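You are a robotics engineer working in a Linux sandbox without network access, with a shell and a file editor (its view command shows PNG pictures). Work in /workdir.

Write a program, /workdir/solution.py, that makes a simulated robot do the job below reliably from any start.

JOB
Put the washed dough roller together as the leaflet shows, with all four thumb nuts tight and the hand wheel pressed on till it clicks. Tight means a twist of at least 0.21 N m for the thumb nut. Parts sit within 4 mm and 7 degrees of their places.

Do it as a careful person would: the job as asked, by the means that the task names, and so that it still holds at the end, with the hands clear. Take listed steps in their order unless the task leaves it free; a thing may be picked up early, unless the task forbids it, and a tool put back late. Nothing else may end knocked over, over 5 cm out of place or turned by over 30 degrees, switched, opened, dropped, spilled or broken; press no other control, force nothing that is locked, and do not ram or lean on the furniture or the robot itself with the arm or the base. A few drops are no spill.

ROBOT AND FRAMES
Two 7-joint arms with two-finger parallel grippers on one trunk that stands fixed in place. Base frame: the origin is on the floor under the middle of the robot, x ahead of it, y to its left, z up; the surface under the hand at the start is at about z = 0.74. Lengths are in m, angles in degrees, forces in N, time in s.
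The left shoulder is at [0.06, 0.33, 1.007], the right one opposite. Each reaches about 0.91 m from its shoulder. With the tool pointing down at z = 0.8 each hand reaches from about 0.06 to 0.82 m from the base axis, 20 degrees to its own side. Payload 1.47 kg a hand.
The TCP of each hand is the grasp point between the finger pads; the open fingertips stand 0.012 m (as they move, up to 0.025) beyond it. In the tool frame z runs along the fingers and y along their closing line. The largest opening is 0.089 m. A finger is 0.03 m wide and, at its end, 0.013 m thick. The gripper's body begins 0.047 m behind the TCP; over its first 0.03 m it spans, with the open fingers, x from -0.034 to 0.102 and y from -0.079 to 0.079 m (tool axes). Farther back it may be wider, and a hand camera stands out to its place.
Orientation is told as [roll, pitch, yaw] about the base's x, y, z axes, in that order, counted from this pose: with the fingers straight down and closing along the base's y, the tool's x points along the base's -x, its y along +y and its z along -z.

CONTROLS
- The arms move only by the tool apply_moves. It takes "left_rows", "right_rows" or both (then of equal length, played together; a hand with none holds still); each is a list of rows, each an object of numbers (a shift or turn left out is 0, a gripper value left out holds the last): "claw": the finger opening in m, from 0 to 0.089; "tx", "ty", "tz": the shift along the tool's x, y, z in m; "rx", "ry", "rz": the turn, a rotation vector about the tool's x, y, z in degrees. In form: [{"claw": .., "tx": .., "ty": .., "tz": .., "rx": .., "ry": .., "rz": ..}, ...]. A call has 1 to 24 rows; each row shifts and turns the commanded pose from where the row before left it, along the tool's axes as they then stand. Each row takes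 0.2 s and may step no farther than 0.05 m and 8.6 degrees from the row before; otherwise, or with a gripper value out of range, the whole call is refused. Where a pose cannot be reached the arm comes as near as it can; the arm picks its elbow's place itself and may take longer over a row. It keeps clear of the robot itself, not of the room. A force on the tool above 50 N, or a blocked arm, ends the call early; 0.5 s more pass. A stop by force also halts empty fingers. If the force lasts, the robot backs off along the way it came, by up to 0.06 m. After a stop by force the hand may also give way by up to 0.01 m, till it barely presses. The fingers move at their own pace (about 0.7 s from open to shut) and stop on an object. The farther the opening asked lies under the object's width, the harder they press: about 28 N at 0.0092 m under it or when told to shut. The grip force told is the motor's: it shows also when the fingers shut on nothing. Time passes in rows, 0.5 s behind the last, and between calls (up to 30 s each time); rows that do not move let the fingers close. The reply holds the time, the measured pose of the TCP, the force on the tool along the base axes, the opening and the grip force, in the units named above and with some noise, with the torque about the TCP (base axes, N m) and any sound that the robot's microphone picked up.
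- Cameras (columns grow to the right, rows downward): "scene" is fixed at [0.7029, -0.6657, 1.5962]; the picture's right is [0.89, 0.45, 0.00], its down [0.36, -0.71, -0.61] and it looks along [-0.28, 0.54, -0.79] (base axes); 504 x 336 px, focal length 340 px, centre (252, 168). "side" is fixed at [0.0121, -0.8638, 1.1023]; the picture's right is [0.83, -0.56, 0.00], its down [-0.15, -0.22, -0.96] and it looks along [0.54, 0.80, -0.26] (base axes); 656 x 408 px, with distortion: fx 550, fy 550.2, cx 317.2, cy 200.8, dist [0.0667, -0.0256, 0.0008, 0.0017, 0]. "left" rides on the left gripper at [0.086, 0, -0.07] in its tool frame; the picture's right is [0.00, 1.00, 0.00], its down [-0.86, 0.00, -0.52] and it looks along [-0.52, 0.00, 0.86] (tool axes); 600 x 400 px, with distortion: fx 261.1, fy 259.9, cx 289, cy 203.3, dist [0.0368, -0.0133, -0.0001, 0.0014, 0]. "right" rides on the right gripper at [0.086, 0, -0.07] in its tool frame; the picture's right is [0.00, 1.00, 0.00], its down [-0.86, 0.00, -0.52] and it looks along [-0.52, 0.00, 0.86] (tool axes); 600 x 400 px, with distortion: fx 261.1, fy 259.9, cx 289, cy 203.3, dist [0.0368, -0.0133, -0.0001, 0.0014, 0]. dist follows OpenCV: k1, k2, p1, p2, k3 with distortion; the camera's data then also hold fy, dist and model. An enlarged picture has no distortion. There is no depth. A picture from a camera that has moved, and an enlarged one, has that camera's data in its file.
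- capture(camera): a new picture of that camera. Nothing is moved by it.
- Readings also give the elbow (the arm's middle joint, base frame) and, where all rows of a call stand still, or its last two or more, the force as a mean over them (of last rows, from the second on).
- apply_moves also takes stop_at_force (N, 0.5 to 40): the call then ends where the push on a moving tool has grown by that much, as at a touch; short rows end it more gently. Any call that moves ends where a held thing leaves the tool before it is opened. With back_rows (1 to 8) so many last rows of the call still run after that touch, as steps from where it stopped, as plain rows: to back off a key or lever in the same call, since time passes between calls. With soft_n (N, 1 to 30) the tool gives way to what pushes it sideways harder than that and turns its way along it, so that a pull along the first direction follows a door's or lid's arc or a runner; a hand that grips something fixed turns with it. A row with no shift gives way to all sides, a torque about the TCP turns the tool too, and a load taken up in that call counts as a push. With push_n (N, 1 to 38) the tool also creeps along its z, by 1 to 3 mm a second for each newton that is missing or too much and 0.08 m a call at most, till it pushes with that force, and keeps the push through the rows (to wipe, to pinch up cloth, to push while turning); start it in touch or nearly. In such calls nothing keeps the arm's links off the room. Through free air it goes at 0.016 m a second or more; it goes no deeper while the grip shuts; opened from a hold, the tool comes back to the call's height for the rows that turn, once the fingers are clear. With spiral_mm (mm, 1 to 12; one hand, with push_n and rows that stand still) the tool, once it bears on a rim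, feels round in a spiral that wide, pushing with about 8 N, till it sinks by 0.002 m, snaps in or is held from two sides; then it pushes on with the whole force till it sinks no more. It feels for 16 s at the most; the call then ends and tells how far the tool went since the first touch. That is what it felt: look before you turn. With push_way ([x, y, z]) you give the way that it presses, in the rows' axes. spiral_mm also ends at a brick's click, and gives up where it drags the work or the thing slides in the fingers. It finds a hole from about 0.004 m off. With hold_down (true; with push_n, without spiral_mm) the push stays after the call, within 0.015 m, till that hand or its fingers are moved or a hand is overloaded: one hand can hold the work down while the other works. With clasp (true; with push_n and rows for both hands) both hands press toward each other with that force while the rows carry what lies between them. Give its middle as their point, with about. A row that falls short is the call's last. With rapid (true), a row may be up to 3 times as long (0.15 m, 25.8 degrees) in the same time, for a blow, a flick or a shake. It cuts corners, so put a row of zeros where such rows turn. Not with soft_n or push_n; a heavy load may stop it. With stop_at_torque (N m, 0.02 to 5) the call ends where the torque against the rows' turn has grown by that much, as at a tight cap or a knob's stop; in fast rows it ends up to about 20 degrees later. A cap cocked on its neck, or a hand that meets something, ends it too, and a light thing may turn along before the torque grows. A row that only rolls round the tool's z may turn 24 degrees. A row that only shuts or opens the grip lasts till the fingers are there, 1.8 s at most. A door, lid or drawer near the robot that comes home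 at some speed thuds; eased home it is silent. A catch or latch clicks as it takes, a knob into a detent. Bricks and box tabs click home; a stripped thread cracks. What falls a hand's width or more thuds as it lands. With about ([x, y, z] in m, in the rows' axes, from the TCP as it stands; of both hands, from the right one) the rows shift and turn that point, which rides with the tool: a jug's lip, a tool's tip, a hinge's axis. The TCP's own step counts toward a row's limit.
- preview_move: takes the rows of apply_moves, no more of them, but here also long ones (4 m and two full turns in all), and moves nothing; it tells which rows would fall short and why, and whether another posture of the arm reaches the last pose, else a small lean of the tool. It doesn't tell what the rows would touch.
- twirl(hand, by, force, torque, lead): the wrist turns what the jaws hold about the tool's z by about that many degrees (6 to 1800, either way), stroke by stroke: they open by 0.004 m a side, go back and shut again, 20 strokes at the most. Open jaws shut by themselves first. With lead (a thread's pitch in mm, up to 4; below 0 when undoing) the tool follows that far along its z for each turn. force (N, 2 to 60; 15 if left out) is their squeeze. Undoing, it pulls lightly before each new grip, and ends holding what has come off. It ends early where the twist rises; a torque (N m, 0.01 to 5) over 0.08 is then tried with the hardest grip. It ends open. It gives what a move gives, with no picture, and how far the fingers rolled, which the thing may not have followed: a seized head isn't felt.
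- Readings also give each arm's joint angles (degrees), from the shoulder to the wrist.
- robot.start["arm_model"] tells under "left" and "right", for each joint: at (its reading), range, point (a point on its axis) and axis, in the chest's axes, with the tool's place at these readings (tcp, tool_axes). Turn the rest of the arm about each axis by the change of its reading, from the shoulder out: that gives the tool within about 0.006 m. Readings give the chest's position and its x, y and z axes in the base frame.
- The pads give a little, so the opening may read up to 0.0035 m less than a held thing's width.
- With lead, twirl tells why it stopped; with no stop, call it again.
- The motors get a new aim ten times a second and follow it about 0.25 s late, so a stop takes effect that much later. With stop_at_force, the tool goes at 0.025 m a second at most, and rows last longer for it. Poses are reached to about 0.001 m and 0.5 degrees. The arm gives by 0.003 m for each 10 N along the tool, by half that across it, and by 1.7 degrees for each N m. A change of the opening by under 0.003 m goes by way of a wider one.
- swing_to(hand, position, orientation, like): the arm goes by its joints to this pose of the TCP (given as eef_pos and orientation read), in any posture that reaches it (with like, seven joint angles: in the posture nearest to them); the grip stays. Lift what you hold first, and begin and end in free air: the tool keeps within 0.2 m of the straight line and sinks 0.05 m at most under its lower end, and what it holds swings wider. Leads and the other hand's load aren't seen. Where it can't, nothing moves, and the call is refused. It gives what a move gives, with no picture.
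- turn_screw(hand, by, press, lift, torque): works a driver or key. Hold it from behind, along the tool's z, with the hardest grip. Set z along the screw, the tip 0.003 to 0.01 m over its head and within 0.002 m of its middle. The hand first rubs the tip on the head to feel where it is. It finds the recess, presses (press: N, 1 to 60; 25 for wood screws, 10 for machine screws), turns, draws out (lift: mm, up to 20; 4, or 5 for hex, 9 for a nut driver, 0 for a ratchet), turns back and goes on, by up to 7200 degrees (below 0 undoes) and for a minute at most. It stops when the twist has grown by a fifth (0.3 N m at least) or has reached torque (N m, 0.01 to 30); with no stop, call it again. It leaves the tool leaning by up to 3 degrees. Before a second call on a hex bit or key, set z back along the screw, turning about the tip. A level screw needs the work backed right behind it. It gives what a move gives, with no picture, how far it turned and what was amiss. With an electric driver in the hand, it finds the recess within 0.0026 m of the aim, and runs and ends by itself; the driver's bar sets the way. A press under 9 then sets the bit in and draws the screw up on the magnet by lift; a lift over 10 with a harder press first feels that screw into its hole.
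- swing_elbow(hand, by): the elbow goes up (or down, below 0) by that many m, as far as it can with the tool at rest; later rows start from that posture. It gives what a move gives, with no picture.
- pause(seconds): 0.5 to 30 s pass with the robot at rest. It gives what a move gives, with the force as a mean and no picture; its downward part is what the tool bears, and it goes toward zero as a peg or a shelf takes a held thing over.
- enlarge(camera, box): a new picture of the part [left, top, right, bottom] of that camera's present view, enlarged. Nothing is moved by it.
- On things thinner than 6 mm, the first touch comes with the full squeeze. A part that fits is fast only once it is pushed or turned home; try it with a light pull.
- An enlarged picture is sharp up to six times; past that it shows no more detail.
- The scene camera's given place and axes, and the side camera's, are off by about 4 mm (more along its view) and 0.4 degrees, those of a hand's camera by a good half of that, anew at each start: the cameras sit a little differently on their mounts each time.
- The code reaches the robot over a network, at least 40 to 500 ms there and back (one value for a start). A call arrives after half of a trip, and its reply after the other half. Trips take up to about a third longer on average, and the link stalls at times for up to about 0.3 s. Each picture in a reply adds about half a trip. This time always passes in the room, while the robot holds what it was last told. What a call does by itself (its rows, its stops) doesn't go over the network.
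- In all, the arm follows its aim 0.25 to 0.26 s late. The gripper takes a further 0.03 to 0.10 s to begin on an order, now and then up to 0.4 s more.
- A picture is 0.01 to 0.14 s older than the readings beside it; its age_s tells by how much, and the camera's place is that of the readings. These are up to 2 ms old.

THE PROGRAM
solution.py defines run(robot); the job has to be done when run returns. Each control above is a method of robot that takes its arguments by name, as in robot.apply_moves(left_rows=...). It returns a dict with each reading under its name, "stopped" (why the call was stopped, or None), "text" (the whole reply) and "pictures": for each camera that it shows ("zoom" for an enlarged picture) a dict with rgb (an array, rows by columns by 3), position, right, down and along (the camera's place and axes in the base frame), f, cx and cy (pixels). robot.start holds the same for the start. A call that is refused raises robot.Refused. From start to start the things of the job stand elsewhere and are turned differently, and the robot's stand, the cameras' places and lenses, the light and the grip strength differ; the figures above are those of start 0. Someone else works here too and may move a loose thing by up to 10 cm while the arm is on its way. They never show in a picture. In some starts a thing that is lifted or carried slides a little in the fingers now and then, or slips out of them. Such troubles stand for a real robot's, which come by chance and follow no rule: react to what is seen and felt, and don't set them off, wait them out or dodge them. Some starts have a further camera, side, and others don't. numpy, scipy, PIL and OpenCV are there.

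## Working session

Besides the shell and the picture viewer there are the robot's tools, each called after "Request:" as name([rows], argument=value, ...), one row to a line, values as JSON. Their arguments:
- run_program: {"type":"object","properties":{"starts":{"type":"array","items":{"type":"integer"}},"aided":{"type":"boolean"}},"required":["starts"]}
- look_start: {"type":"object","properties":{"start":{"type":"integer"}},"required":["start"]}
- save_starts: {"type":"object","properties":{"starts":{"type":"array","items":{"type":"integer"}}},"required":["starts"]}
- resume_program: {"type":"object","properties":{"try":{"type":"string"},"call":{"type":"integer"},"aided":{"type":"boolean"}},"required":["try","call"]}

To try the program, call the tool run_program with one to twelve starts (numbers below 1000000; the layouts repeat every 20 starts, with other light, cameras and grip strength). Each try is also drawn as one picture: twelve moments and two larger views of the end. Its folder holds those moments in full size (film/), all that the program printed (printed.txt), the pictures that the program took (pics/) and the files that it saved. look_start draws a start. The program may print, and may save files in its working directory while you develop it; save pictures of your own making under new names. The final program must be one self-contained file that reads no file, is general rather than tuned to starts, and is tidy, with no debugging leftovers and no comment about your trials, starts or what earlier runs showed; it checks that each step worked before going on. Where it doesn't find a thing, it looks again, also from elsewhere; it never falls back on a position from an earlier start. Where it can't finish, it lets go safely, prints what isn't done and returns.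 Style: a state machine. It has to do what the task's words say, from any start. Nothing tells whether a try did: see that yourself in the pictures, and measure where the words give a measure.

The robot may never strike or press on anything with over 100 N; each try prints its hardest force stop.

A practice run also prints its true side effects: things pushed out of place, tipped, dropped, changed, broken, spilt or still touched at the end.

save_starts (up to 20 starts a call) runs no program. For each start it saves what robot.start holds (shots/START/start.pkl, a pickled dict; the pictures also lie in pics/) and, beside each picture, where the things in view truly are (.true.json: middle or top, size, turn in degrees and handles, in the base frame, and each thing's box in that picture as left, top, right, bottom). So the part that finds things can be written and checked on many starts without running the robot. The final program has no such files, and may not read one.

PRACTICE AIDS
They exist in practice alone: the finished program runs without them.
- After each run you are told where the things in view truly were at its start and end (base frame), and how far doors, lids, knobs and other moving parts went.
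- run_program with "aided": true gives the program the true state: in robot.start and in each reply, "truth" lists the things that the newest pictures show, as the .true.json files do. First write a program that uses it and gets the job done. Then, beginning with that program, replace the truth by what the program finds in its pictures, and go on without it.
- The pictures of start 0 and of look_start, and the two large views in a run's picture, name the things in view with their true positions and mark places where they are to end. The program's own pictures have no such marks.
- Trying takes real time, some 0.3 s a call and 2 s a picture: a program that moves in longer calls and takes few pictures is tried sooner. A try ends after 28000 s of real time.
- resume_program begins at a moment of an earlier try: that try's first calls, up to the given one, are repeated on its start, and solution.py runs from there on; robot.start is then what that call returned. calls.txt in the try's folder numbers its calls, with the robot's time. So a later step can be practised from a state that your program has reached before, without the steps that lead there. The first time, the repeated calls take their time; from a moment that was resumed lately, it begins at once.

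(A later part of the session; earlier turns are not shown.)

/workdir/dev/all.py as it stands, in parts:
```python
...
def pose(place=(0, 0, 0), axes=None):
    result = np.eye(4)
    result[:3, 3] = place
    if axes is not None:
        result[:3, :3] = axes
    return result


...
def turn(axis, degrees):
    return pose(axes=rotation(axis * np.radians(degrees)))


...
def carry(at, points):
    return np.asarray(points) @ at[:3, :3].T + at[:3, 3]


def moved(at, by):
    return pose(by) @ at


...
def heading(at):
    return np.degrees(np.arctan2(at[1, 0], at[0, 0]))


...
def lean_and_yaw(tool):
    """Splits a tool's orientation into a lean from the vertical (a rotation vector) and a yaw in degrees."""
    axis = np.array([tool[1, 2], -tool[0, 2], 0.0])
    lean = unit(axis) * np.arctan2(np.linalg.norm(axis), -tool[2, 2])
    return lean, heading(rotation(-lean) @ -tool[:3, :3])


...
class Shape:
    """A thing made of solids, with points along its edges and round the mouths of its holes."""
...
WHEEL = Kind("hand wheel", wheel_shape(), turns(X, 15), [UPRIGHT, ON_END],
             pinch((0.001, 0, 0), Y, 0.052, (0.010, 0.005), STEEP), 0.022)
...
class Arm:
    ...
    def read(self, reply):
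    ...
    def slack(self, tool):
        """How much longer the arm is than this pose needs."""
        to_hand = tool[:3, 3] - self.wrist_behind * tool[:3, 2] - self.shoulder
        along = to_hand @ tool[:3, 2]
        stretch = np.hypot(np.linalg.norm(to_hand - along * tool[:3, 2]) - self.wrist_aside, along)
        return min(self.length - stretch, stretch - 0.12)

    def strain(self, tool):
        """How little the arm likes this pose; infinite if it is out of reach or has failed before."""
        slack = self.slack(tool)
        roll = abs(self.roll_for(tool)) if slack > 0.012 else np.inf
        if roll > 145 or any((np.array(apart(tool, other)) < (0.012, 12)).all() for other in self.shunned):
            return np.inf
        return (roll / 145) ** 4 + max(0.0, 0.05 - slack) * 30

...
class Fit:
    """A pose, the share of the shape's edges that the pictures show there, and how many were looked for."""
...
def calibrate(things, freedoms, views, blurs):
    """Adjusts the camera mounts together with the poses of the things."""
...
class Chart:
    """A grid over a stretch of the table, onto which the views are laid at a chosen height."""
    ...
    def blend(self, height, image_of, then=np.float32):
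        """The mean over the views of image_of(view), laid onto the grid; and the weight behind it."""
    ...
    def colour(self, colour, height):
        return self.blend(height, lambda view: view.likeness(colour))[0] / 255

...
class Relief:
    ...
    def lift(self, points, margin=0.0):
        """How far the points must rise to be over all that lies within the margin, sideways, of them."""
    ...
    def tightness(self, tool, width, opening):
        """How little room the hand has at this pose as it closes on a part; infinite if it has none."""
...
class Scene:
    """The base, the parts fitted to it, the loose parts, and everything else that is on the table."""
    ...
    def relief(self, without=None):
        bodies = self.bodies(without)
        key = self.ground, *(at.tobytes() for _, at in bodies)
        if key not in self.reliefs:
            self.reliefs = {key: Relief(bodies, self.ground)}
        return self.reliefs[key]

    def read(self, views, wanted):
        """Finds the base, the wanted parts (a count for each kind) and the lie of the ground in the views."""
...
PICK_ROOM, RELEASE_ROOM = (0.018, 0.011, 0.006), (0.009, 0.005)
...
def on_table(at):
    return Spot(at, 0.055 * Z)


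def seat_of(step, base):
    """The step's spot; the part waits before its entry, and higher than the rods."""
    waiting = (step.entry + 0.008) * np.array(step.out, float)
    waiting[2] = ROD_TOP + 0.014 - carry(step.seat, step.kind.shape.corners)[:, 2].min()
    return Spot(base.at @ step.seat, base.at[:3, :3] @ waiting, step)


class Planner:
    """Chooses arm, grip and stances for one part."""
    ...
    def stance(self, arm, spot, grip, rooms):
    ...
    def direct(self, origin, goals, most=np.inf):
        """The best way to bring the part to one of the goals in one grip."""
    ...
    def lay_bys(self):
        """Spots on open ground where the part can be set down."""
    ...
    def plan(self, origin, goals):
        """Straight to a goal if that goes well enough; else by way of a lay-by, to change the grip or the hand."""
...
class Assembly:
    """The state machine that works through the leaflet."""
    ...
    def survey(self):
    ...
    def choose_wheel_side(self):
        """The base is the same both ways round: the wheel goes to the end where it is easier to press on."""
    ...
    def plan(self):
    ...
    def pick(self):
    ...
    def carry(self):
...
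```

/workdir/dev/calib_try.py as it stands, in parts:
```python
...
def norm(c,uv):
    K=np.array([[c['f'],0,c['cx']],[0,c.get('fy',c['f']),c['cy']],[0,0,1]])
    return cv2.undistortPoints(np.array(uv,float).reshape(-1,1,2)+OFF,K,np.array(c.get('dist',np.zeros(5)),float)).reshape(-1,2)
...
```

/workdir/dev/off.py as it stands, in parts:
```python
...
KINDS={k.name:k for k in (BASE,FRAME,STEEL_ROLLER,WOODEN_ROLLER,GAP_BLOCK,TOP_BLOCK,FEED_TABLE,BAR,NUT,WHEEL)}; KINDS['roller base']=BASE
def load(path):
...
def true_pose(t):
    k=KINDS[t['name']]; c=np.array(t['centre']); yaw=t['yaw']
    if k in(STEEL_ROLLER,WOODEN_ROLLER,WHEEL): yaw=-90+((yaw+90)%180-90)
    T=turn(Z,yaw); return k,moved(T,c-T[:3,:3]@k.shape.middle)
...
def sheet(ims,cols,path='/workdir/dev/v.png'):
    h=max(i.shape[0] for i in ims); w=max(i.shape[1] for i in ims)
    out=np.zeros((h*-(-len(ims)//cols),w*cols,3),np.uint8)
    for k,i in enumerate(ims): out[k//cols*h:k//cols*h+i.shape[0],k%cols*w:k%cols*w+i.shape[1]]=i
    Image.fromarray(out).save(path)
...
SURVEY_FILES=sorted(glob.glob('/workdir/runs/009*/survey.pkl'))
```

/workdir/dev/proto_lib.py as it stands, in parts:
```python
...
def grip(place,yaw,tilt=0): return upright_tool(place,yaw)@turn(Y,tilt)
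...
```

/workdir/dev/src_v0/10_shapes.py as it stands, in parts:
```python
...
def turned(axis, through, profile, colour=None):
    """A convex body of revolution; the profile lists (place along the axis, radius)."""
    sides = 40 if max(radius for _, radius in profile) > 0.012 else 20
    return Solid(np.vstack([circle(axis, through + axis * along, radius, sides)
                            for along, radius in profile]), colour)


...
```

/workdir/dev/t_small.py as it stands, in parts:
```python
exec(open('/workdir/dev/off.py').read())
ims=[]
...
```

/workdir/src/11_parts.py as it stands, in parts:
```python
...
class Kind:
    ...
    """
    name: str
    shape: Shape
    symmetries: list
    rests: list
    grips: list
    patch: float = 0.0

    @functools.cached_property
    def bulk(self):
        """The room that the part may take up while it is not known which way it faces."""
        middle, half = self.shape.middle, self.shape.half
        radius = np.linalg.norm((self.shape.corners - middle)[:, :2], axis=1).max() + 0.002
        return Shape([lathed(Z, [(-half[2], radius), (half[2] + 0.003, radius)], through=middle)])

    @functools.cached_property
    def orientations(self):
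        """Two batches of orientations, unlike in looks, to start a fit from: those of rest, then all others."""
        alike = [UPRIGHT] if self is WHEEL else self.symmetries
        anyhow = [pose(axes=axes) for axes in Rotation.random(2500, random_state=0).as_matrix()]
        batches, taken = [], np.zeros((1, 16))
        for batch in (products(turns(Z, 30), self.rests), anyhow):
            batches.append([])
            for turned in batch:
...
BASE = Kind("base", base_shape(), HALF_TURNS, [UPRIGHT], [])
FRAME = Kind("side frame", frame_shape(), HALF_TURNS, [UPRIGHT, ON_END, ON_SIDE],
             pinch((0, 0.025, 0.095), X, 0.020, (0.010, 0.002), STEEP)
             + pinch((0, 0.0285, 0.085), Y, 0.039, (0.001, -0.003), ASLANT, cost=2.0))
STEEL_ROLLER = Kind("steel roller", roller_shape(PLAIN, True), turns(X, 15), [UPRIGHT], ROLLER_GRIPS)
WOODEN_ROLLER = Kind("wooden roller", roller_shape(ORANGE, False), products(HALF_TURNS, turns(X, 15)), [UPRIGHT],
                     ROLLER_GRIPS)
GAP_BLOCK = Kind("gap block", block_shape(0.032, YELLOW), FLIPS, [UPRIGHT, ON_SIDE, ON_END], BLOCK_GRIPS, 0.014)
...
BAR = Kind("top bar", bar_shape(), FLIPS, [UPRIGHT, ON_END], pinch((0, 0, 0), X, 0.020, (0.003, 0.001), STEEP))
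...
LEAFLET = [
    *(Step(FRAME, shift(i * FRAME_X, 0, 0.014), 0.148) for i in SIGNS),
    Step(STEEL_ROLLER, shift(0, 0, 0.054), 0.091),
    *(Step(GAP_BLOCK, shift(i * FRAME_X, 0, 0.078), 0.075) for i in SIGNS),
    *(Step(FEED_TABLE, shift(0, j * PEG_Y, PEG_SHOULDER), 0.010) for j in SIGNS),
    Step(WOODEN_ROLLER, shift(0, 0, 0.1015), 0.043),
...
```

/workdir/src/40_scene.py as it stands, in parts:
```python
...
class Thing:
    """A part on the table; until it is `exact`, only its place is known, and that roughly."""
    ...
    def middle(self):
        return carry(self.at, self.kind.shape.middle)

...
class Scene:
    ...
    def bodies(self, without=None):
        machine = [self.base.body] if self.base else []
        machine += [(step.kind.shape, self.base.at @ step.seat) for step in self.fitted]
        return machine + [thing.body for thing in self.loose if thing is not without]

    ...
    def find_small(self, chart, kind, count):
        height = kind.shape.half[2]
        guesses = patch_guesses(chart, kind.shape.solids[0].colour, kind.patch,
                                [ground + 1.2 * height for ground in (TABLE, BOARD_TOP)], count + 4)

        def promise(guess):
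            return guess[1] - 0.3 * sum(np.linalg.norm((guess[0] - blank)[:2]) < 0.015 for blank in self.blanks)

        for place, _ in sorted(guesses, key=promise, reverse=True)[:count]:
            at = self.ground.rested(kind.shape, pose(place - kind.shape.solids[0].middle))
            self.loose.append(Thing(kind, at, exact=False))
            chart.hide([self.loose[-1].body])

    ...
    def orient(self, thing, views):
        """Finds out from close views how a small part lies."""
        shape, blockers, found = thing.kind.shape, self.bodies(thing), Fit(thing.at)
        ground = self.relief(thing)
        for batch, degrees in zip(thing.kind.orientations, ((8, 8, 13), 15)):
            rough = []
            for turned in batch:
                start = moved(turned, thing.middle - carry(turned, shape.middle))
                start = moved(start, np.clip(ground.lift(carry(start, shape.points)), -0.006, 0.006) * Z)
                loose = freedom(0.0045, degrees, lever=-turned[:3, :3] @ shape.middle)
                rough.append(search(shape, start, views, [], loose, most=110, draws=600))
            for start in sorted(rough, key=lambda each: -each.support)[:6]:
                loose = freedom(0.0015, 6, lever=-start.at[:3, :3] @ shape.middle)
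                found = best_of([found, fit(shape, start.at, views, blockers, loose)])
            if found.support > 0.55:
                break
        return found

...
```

View /workdir/dev/v.png

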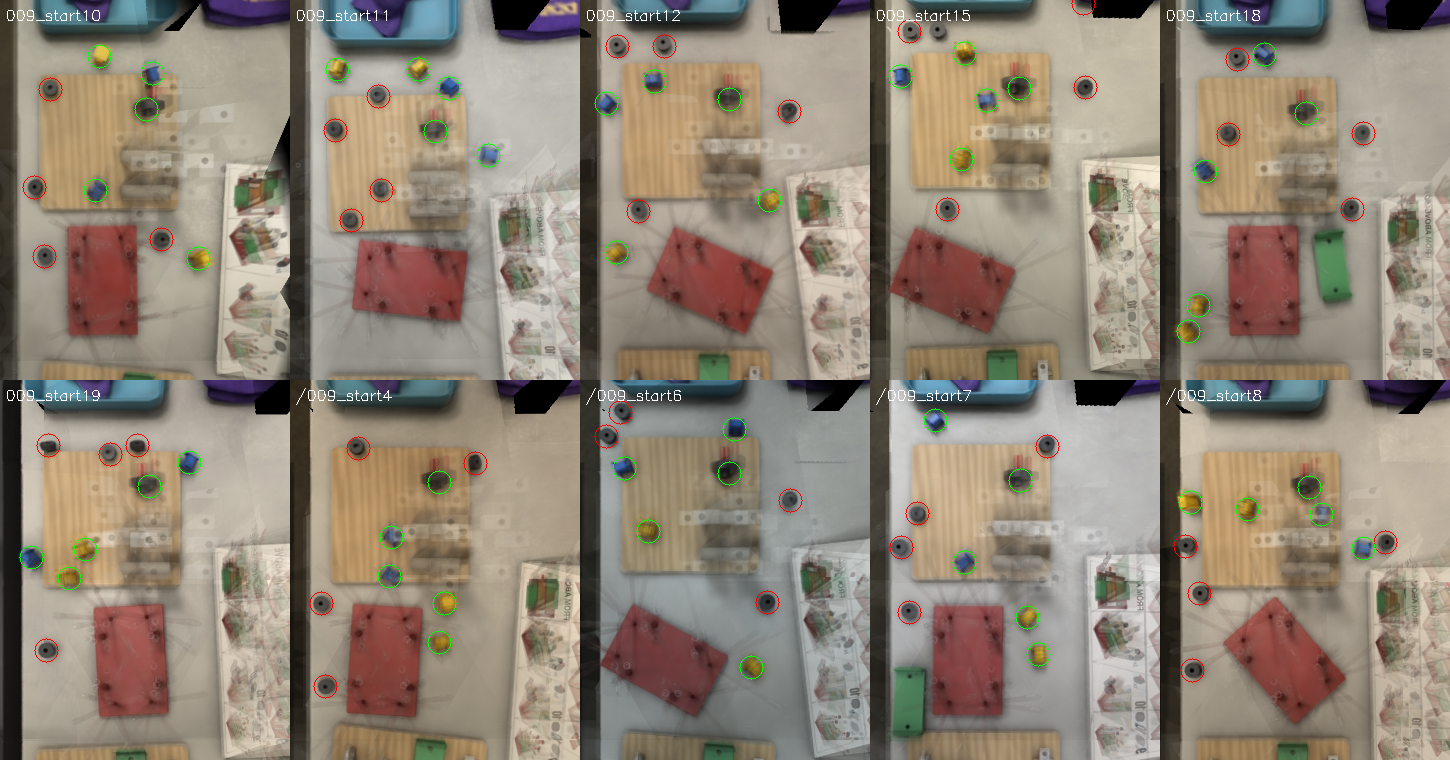

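```bash
cd /workdir && python - <<'E'
exec(open('dev/off.py').read())
arms,views,truth=load(SURVEY_FILES[0])
for t in truth:
    if t['name'] in('hand wheel','thumb nut','gap block'): print(t)
print(WHEEL.shape.middle,WHEEL.shape.half)
E
```

```text
{'name': 'gap block', 'centre': [0.77, -0.053, 0.756], 'size': [0.028, 0.028, 0.032], 'yaw': -115.0, 'tilt': 0, 'foot_top_z': [0.74, 0.772]}
{'name': 'gap block', 'centre': [0.572, -0.46, 0.754], 'size': [0.028, 0.028, 0.032], 'yaw': 111.0, 'tilt': 90, 'foot_top_z': [0.74, 0.768]}
{'name': 'hand wheel', 'centre': [0.661, -0.362, 0.775], 'size': [0.052, 0.052, 0.052], 'yaw': 178.0, 'tilt': 90, 'foot_top_z': [0.748, 0.801]}
{'name': 'thumb nut', 'centre': [0.441, -0.197, 0.749], 'size': [0.03, 0.03, 0.015], 'yaw': -155.0, 'tilt': 15, 'foot_top_z': [0.737, 0.761]}
{'name': 'thumb nut', 'centre': [0.471, -0.394, 0.756], 'size': [0.03, 0.03, 0.015], 'yaw': -104.0, 'tilt': 0, 'foot_top_z': [0.749, 0.764]}
[ 0.01 -0.    0.  ] [0.03 0.03 0.03]
```

```bash
cd /workdir && cat > dev/sub.py <<'E'
def sub(path,*pairs):
    path='/workdir/src/'+path; s=open(path).read()
    for a,b in zip(pairs[::2],pairs[1::2]):
        assert s.count(a)==1,(path,s.count(a),a)
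        s=s.replace(a,b)
    open(path,'w').write(s)
def between(path,a,b,new):
    path='/workdir/src/'+path; s=open(path).read()
    i=s.index(a); j=s.index(b,i+1) if b else len(s)
    open(path,'w').write(s[:i]+new+s[j:])
E
python - <<'E'
exec(open('dev/sub.py').read())
sub('11_parts.py','''    @functools.cached_property
    def bulk(self):''','''    @functools.cached_property
    def core(self):
        """The middle of what has the part's main colour."""
        solids = self.shape.solids
        return Shape([solid for solid in solids if solid.colour == solids[0].colour]).middle

    @functools.cached_property
    def bulk(self):''','middle, half = self.shape.middle, self.shape.half\n        radius','middle, half = self.core, self.shape.half\n        radius')
sub('40_scene.py','return carry(self.at, self.kind.shape.middle)','return carry(self.at, self.kind.core)',
 'pose(place - kind.shape.solids[0].middle)','pose(place - kind.core)',
 'shape, blockers, found = thing.kind.shape, self.bodies(thing), Fit(thing.at)','shape, core, blockers, found = thing.kind.shape, thing.kind.core, self.bodies(thing), Fit(thing.at)',
 'thing.middle - carry(turned, shape.middle))','thing.middle - carry(turned, core))',
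 'lever=-turned[:3, :3] @ shape.middle)','lever=-turned[:3, :3] @ core)',
 'lever=-start.at[:3, :3] @ shape.middle)','lever=-start.at[:3, :3] @ core)')
E
cat > dev/t_plan.py <<'E'
exec(open('/workdir/dev/off.py').read())
def tilted_pose(t,sc):
    k,T=true_pose(t)
    if k is WHEEL: return T
    best=None
    for az in range(0,360,15):
        R=turn(Z,az)@turn(X,t['tilt'])@turn(Z,t['yaw']-az if t['tilt']<80 else 0)
        if t['tilt']>=80: R=turn(Z,t['yaw'])@turn(X,t['tilt'])
        A=moved(R,np.array(t['centre'])-carry(R,k.shape.middle))
        l=abs(sc.ground.lift(carry(A,k.shape.points)))
        if best is None or l<best[0]: best=l,A
    return best[1]
for path in SURVEY_FILES[int(sys.argv[1]):int(sys.argv[2])]:
    d=pickle.load(open(path,'rb')); truth={(t['name'],tuple(t['centre'])):t for v in d['views'] for t in v[3]}.values()
    job=Assembly(types.SimpleNamespace(start=d['start'])); del d
    base,loose,heights,front=pickle.load(open(path.replace('survey','scene'),'rb'))
    sc=job.scene; sc.base=Thing(BASE,base); sc.front=front; sc.ground.heights[:]=heights
    sc.loose=[Thing(KINDS[n],at) for n,at,ex in loose if ex]
    for t in truth:
        if t['name'] in KINDS and KINDS[t['name']].patch: sc.loose.append(Thing(KINDS[t['name']],tilted_pose(t,sc)))
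    sc.cradles=[thing.body for thing in sc.loose if thing.kind in (STEEL_ROLLER, WOODEN_ROLLER, BAR, WHEEL)]
    t0=time.process_time(); job.choose_wheel_side(); print(path[-22:-11],'base',base[:2,3],'yaw %.0f'%heading(sc.base.at),'%.1fs'%(time.process_time()-t0))
    todo=list(LEAFLET); n=0
    while todo:
        kind=todo[0].kind; parts=[t for t in sc.loose if t.kind is kind]
        if not parts or n>2: sc.fitted.append(todo.pop(0)); n=0; continue
        part=parts[0]; t0=time.process_time()
        pl=Planner(job.arms,sc,part); plan=pl.plan(on_table(part.at),[seat_of(s,sc.base) for s in todo if s.kind is kind]); n+=1
        tt=time.process_time()-t0
        if not plan.arm: print('  !!',kind.name,'NO PLAN',part.middle,'%.1fs'%tt); sc.loose.remove(part); n=9; continue
        g=pl.stance(plan.arm,plan.goal,plan.grip,RELEASE_ROOM)
        L=lambda T:np.degrees(np.linalg.norm(lean_and_yaw(T)[0]))
        if plan.cost>5 or not plan.goal.step or tt>3: print(f'  {kind.name:13s} {plan.arm.side[0]} cost {plan.cost:.1f} grip {plan.grip.cost:.1f} pick {plan.pick.cost:.1f} lean {L(plan.pick.tool):.0f} slack {plan.arm.slack(plan.pick.tool):.3f}| put {g.cost:.1f} lean {L(g.tool):.0f} slack {plan.arm.slack(g.tool):.3f} {"" if plan.goal.step else "RELAY"} {tt:.1f}s')
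        if plan.goal.step: sc.loose.remove(part); sc.fitted.append(plan.goal.step); todo.remove(plan.goal.step); n=0
        else: part.at=plan.goal.at
E
export OMP_NUM_THREADS=1 OPENBLAS_NUM_THREADS=1; (timeout 500 python dev/t_plan.py 0 5 > /tmp/a.txt 2>&1 & sleep 1; timeout 500 python dev/t_plan.py 5 10 > /tmp/b.txt 2>&1; wait); cat /tmp/a.txt /tmp/b.txt
```

```text
009_start10 base [ 0.58 -0.01] yaw 89 1.6s
  steel roller  l cost 2.5 grip 0.0 pick 0.2 lean 0 slack 0.226| put 2.3 lean 60 slack 0.248  4.3s
  gap block     r cost 2.4 grip 0.5 pick 1.4 lean 20 slack 0.021| put 0.5 lean 20 slack 0.241 RELAY 12.5s
  !! gap block NO PLAN [ 0.57 -0.46  0.75] 10.6s
  top block     r cost 1.1 grip 1.0 pick 0.1 lean 0 slack 0.107| put 0.0 lean 0 slack 0.159 RELAY 10.4s
009_start11 base [ 0.51 -0.04] yaw -174 1.7s
009_start12 base [0.53 0.11] yaw -156 1.6s
  gap block     r cost 4.2 grip 1.7 pick 1.3 lean 21 slack 0.145| put 1.1 lean 45 slack 0.177 RELAY 16.8s
009_start15 base [0.38 0.18] yaw -157 1.9s
009_start18 base [0.43 0.08] yaw -91 2.4s
009_start19 base [0.43 0.15] yaw -93 2.7s
  steel roller  l cost 2.7 grip 0.0 pick 0.0 lean 0 slack 0.074| put 2.7 lean 60 slack 0.080  3.8s
/009_start4 base [0.41 0.  ] yaw 94 2.3s
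  steel roller  l cost 2.6 grip 0.0 pick 0.3 lean 0 slack 0.079| put 2.3 lean 60 slack 0.183  4.0s
  !! gap block NO PLAN [ 0.53 -0.11  0.75] 17.2s
/009_start6 base [0.39 0.08] yaw -152 1.9s
  steel roller  l cost 2.5 grip 0.0 pick 0.1 lean 0 slack 0.082| put 2.3 lean 60 slack 0.080  3.7s
/009_start7 base [0.46 0.06] yaw -89 2.2s
/009_start8 base [0.47 0.09] yaw -131 1.5s
  top block     r cost 5.6 grip 1.4 pick 3.5 lean 10 slack 0.129| put 0.7 lean 10 slack 0.203  1.0s
```

```bash
cd /workdir && grep -n "steel" dev/p2.py dev/p3.py | head; cat > dev/t_plan2.py <<'E'
src=open('/workdir/dev/t_plan.py').read()
exec(src[:src.index('for path in SURVEY')])
def setup(path):
    d=pickle.load(open(path,'rb')); truth={(t['name'],tuple(t['centre'])):t for v in d['views'] for t in v[3]}.values()
    job=Assembly(types.SimpleNamespace(start=d['start'])); del d
    base,loose,heights,front=pickle.load(open(path.replace('survey','scene'),'rb'))
    sc=job.scene; sc.base=Thing(BASE,base); sc.front=front; sc.ground.heights[:]=heights
    sc.loose=[Thing(KINDS[n],at) for n,at,ex in loose if ex]
    for t in truth:
        if t['name'] in KINDS and KINDS[t['name']].patch: sc.loose.append(Thing(KINDS[t['name']],tilted_pose(t,sc)))
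    sc.cradles=[thing.body for thing in sc.loose if thing.kind in (STEEL_ROLLER, WOODEN_ROLLER, BAR, WHEEL)]
    job.choose_wheel_side(); return job,sc
L=lambda T:np.degrees(np.linalg.norm(lean_and_yaw(T)[0]))
E
cat > /tmp/t.py <<'E'
exec(open('/workdir/dev/t_plan2.py').read())
job,sc=setup(SURVEY_FILES[0]); sc.fitted=LEAFLET[:2]; sc.loose=[t for t in sc.loose if t.kind is not FRAME]
part=[t for t in sc.loose if t.kind is STEEL_ROLLER][0]; pl=Planner(job.arms,sc,part); seat=seat_of(LEAFLET[2],sc.base); arm=job.arms[0]
for g in STEEL_ROLLER.grips:
    tool=seat.at@g.at; p=pl.stance(arm,on_table(part.at),g,PICK_ROOM)
    t=pl.relief.tightness(tool,g.width,g.width+.009)
    if t<9: print(g.at[:3,3]*1000,g.at[:3,0],'%.1f'%g.cost,'pick %.1f'%p.cost,'strain %.1f'%arm.strain(tool),'tight',t)
sc.fitted=LEAFLET[:3]
part=[t for t in sc.loose if t.kind is GAP_BLOCK][1]; pl=Planner(job.arms,sc,part); arm=job.arms[1]; print(part.at, pl.relief.lift(carry(part.at,part.kind.shape.points)))
for g in GAP_BLOCK.grips:
    p=pl.stance(arm,on_table(part.at),g,PICK_ROOM)
    if p.cost<9: print(g.at[:3,3]*1000,g.at[:3,2],'%.1f'%g.cost,'pick %.1f'%p.cost,L(p.tool))
lb=pl.lay_bys(); print(len(lb)); 
for s in lb: print(s.at[:3,3],s.at[:3,2],pl.direct(s,[seat_of(LEAFLET[3],sc.base)]).cost,pl.direct(on_table(part.at),[s]).cost)
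E
python /tmp/t.py
```

```text
dev/p2.py:31:('steel roller',P(.3805,.2595,.769,-90),B@shift(0,0,.052),.11),
[-3.38  0.    9.29] [-0.94  0.   -0.34] 0.5 pick inf strain 0.0 tight 4.0
[3.38 0.   9.29] [ 0.94  0.   -0.34] 0.5 pick inf strain 0.5 tight 4.0
[-2.59  0.   14.66] [ 0.98 -0.    0.17] 0.8 pick 0.4 strain 0.5 tight 2.0
[ 2.59  0.   14.66] [-0.98  0.    0.17] 0.8 pick 0.5 strain 0.0 tight 2.0
[-5.09  0.   13.99] [-0.94  0.   -0.34] 1.1 pick 0.7 strain 0.0 tight 2.0
[ 5.09  0.   13.99] [ 0.94  0.   -0.34] 1.1 pick 0.6 strain 0.5 tight 2.0
[-13.72   0.     9.74] [-0.98  0.   -0.17] 0.8 pick 0.4 strain 0.0 tight 2.0
[-10.28   0.     9.74] [-0.98  0.    0.17] 0.8 pick 0.4 strain 0.0 tight 2.0
[-12.     0.    14.89] [-1.  0.  0.] 1.2 pick 0.2 strain 0.0 tight 4.0
[-14.59   0.    14.66] [ 0.98 -0.    0.17] 1.4 pick 0.4 strain 0.5 tight 2.0
[-14.59   0.    14.66] [-0.98  0.   -0.17] 1.4 pick 0.4 strain 0.0 tight 2.0
[-9.41  0.   14.66] [-0.98  0.    0.17] 1.4 pick 0.4 strain 0.0 tight 0.8
[10.28  0.    9.74] [ 0.98 -0.    0.17] 0.8 pick 0.3 strain 0.5 tight 2.0
[13.72  0.    9.74] [ 0.98  0.   -0.17] 0.8 pick 0.3 strain 0.5 tight 2.0
[12.    0.   14.89] [ 1. -0.  0.] 1.2 pick 0.1 strain 0.5 tight 4.0
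[ 9.41  0.   14.66] [ 0.98 -0.    0.17] 1.4 pick 0.3 strain 0.5 tight 0.8
[14.59  0.   14.66] [ 0.98  0.   -0.17] 1.4 pick 0.3 strain 0.5 tight 2.0
[14.59  0.   14.66] [-0.98  0.    0.17] 1.4 pick 0.5 strain 0.0 tight 2.0
[-24.     0.     9.89] [-1.  0.  0.] 1.2 pick 0.2 strain 0.0 tight 4.0
[-25.72   0.     9.74] [-0.98  0.   -0.17] 1.4 pick 0.4 strain 0.0 tight 2.0
[-22.28   0.     9.74] [-0.98  0.    0.17] 1.4 pick 0.4 strain 0.0 tight 0.8
[-20.62   0.     9.29] [-0.94  0.    0.34] 1.7 pick inf strain 0.0 tight 0.8
[-24.     0.    14.89] [-1.  0.  0.] 1.8 pick 0.2 strain 0.0 tight 0.8
[-26.59   0.    14.66] [ 0.98 -0.    0.17] 2.0 pick 0.4 strain 0.5 tight 2.0
[-26.59   0.    14.66] [-0.98  0.   -0.17] 2.0 pick 0.4 strain 0.0 tight 0.8
[-21.41   0.    14.66] [-0.98  0.    0.17] 2.0 pick 0.4 strain 0.0 tight 0.0
[-18.91   0.    13.99] [-0.94  0.    0.34] 2.3 pick 0.7 strain 0.0 tight 0.8
[24.    0.    9.89] [ 1. -0.  0.] 1.2 pick 0.1 strain 0.5 tight 4.0
[22.28  0.    9.74] [ 0.98 -0.    0.17] 1.4 pick 0.3 strain 0.5 tight 0.8
[25.72  0.    9.74] [ 0.98  0.   -0.17] 1.4 pick 0.3 strain 0.5 tight 0.8
[20.62  0.    9.29] [ 0.94 -0.    0.34] 1.7 pick inf strain 0.5 tight 0.8
[24.    0.   14.89] [ 1. -0.  0.] 1.8 pick 0.1 strain 0.5 tight 0.8
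[21.41  0.   14.66] [ 0.98 -0.    0.17] 2.0 pick 0.3 strain 0.5 tight 0.0
[26.59  0.   14.66] [ 0.98  0.   -0.17] 2.0 pick 0.3 strain 0.5 tight 0.8
[26.59  0.   14.66] [-0.98  0.    0.17] 2.0 pick 0.5 strain 0.0 tight 2.0
[18.91  0.   13.99] [ 0.94 -0.    0.34] 2.3 pick 0.6 strain 0.5 tight 0.8
[[-0.36 -0.    0.93  0.57]
 [ 0.93 -0.    0.36 -0.46]
 [ 0.    1.    0.    0.75]
 [ 0.    0.    0.    1.  ]] 0.0
24
[ 0.46 -0.01  0.76] [0. 0. 1.] 2.9162086253743187 inf
[ 0.46 -0.01  0.75] [ 0. -1.  0.] inf inf
[ 0.46 -0.01  0.75] [-1.  0.  0.] inf inf
[ 0.46 -0.01  0.76] [0. 0. 1.] 3.093021294220373 inf
[ 0.46 -0.01  0.75] [ 0.71 -0.71  0.  ] inf inf
[ 0.46 -0.01  0.75] [-0.71 -0.71  0.  ] inf inf
[ 0.46 -0.01  0.76] [0. 0. 1.] 2.9061432961895988 inf
[ 0.46 -0.01  0.75] [ 1. -0.  0.] inf inf
[ 0.46 -0.01  0.75] [-0. -1.  0.] inf inf
[ 0.46 -0.01  0.76] [0. 0. 1.] 3.804033964536531 inf
[ 0.46 -0.01  0.75] [0.71 0.71 0.  ] inf inf
[ 0.46 -0.01  0.75] [ 0.71 -0.71  0.  ] inf inf
[ 0.62 -0.26  0.77] [0. 0. 1.] 3.0054427445489287 inf
[ 0.62 -0.26  0.76] [ 0. -1.  0.] inf inf
[ 0.62 -0.26  0.76] [-1.  0.  0.] inf inf
[ 0.62 -0.26  0.77] [0. 0. 1.] 2.9181613095555656 inf
[ 0.62 -0.26  0.76] [ 0.71 -0.71  0.  ] inf inf
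[ 0.62 -0.26  0.76] [-0.71 -0.71  0.  ] inf inf
[ 0.62 -0.26  0.77] [0. 0. 1.] 2.900915562006351 inf
[ 0.62 -0.26  0.76] [ 1. -0.  0.] inf inf
[ 0.62 -0.26  0.76] [-0. -1.  0.] inf inf
[ 0.62 -0.26  0.77] [0. 0. 1.] 2.9053572571596833 inf
[ 0.62 -0.26  0.76] [0.71 0.71 0.  ] inf inf
[ 0.62 -0.26  0.76] [ 0.71 -0.71  0.  ] inf inf
```

```bash
cd /workdir && python - <<'E'
import json,glob
seen={}
for n in range(20):
    for f in glob.glob(f'shots/{n}/pics/*.true.json'):
        d=json.load(open(f)); d=d if isinstance(d,list) else d.get('things',d)
        for t in d:
            seen.setdefault(t['name'],{})[(n,tuple(t.get('centre',t.get('top',[]))))]=t
for k,v in seen.items():
    print(k,len(v),{tuple(t.get('size',[])) for t in v.values()}, sorted({t.get('tilt') for t in v.values()}))
for k in ('gap block','top block','thumb nut','feed table'):
    print(k,sorted((n,t['tilt']) for (n,_),t in seen[k].items() if t['tilt']>5))
E
```

```text
roller base 20 {(0.22, 0.14, 0.162)} [0]
steel roller 20 {(0.04, 0.04, 0.215)} [90]
wooden roller 20 {(0.04, 0.04, 0.194)} [90]
side frame 40 {(0.02, 0.096, 0.123)} [0]
gap block 40 {(0.028, 0.028, 0.032)} [0, 13, 24, 90]
top block 40 {(0.028, 0.028, 0.026)} [0, 14, 17, 18, 19, 23, 28]
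top bar 40 {(0.02, 0.096, 0.01)} [0]
feed table 40 {(0.132, 0.058, 0.026)} [0, 4]
hand wheel 20 {(0.052, 0.052, 0.052)} [90]
thumb nut 40 {(0.03, 0.03, 0.015)} [0, 14, 15, 42, 44]
gap block [(4, 90), (5, 24), (8, 24), (10, 90), (12, 24), (16, 13)]
top block [(3, 14), (5, 17), (6, 18), (11, 28), (14, 23), (15, 17), (19, 19), (19, 23)]
thumb nut [(4, 42), (10, 15), (14, 15), (17, 14), (19, 44)]
feed table []
```

```bash
cd /workdir && cat > /tmp/t.py <<'E'
exec(open('/workdir/dev/off.py').read())
ims=[]
for path in SURVEY_FILES[:2]:
    arms,views,truth=load(path); views+=[a.camera.first for a in arms.values()]
    base,loose,_,front=pickle.load(open(path.replace('survey','scene'),'rb'))
    calibrate([Thing(BASE,base)],[Scene.BASE_FREEDOM],views,(.003,.002,.001,.0005))
    y=base[1,3]
    ch=Chart(views,(front-.03,y-.72),(front+.55,y-.38),.0013)
    for z in(.74,.755,.77,.785,.80,.815):
        im=ch.blend(z,lambda v:v.rgb)[0].clip(0,255).astype(np.uint8); cv2.putText(im,str(z),(5,250),0,.5,(255,255,255)); ims.append(im)
sheet(ims,3)
E
python /tmp/t.py
```

```text
(no output)
```

View /workdir/dev/v.png

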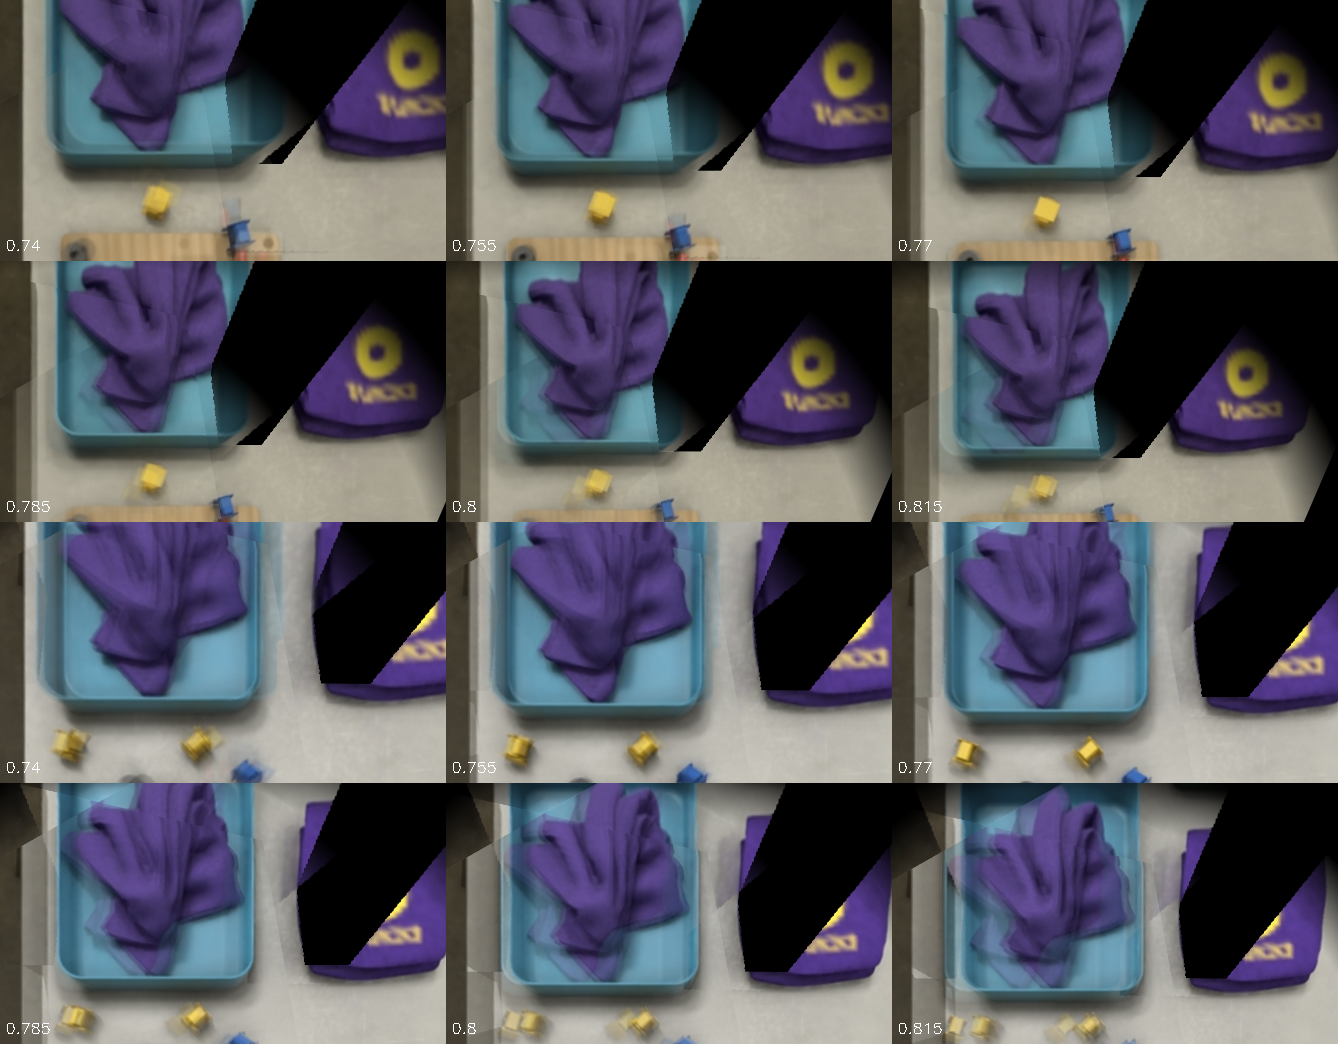

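```bash
cd /workdir && ls runs; grep -h -i "fall short" -r runs/*/printed.txt | cut -c1-420 | head -12; echo; grep -h -i "heard" -r runs/*/printed.txt | cut -c1-700 | head -5; echo; grep -h -i "left the\|leaves\|slipped" -r runs/*/printed.txt | cut -c1-500| head -5
```

```text
002_start1
003_start0
004_start0
005_start0
006_start0
007_start0
008_start1
008_start19
008_start5
009_start10
009_start11
009_start12
009_start15
009_start18
009_start19
009_start4
009_start6
009_start7
009_start8
010_start0
011_start0
012_start0
013_start0
014_start0
015_start0
016_start0
preview {'stopped': None, 'text': 'left hand would fall short: row 2 (row 2: the arm is stretched; short by 0.075 m and 6.0 degrees; no clear posture reaches the last pose from here)', 'left hand would fall short': 'row 2 (row 2: the arm is stretched; short by 0.075 m and 6.0 degrees; no clear posture reaches the last pose from here)', 'truth': [{'name': 'roller base', 'centre': [0.379, -0.058, 0.821], 'size': [0.22,
preview {'stopped': None, 'text': 'left hand would fall short: row 1 (row 1: joint 7 at its end (1 is at the shoulder); short by 0.056 m and 16.0 degrees; another posture of the arm reaches the last pose)', 'left hand would fall short': 'row 1 (row 1: joint 7 at its end (1 is at the shoulder); short by 0.056 m and 16.0 degrees; another posture of the arm reaches the last pose)', 'truth': [{'name': 'roller base', 'cen
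preview {'stopped': None, 'text': 'left hand would fall short: row 1 (row 1: the arm is stretched; short by 0.079 m and 18.0 degrees; no clear posture reaches the last pose from here; it does with the tool turned by [-21.0, -21.0, 0.0] degrees about the base axes)', 'left hand would fall short': 'row 1 (row 1: the arm is stretched; short by 0.079 m and 18.0 degrees; no clear posture reaches the last pose from here; i

8 -2.6 [ 1.  -5.8 -4.1] [-0.03  0.09  0.08] ([0.389, -0.18, 0.794], 4.0, 90) ([0.38, -0.066, 0.794], -175.0, 90) ([0.379, -0.058, 0.821], 95.0, 0) right joints allow a turn about the tool's z of: [250.0, -150.0] / heard: snap
```

```bash
cd /workdir && python - <<'E'
import pickle
d=pickle.load(open('runs/009_start4/survey.pkl','rb'))
print(d['start'].keys()); print(d['views'][0][2].keys()); print(d['views'][0][2].get('text'))
print(d['start']['arm_model']['left']['range'])
E
```

```text
dict_keys(['stopped', 'text', 'time_s', 'left_eef_pos', 'left_orientation', 'left_wrist_force', 'left_ft_torque', 'left_width', 'left_finger_force', 'left_joint angles', 'left_elbow', 'right_eef_pos', 'right_orientation', 'right_wrist_force', 'right_ft_torque', 'right_width', 'right_finger_force', 'right_joint angles', 'right_elbow', 'chest position', 'chest axes', 'truth', 'pictures', 'arm_model'])
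dict_keys(['stopped', 'text', 'time_s', 'left_eef_pos', 'left_orientation', 'left_wrist_force', 'left_mean force', 'left_ft_torque', 'left_width', 'left_finger_force', 'left_joint angles', 'left_elbow', 'right_eef_pos', 'right_orientation', 'right_wrist_force', 'right_mean force', 'right_ft_torque', 'right_width', 'right_finger_force', 'right_joint angles', 'right_elbow', "left joints allow a turn about the tool's z of", 'chest position', 'chest axes', 'truth'])
time_s: 7.5
left_eef_pos: [0.4973, 0.3548, 1.054]
left_orientation: [0.0, 10.0, 89.8]
left_wrist_force: [-0.5, 0.3, 0.8]
left_mean force: [0.47, 0.05, 0.16]
left_ft_torque: [0.01, 0.05, -0.01]
left_width: 0.0888
left_finger_force: 0.0
left_joint angles: [21.1, -8.1, -27.4, 110.8, 6.3, 77.6, -97.7]
left_elbow: [0.0734, 0.3521, 1.3038]
right_eef_pos: [0.2609, -0.3748, 1.081]
right_orientation: [0.0, 0.1, -99.9]
right_wrist_force: [-0.4, 0.4, 0.6]
right_mean force: [-0.13, 0.1, -0.11]
right_ft_torque: [0.03, -0.02, -0.01]
right_width: 0.089
right_finger_force: 0.1
right_joint angles: [30.8, -60.7, -21.2, 137.9, -18.6, 100.4, -63.6]
right_elbow: [-0.1277, -0.4661, 1.1942]
left joints allow a turn about the tool's z of: [80.0, -270.0]
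chest position: [0.0001, 0.0001, 1.007]
chest axes: [[1.0, 0.0, 0.0], [0.0, 1.0, 0.0], [0.0, 0.0, 1.0]]
[[-175.0, 175.0], [-116.0, 118.0], [-175.0, 175.0], [-3.0, 181.0], [-175.0, 175.0], [-95.0, 178.0], [-175.0, 175.0]]
```

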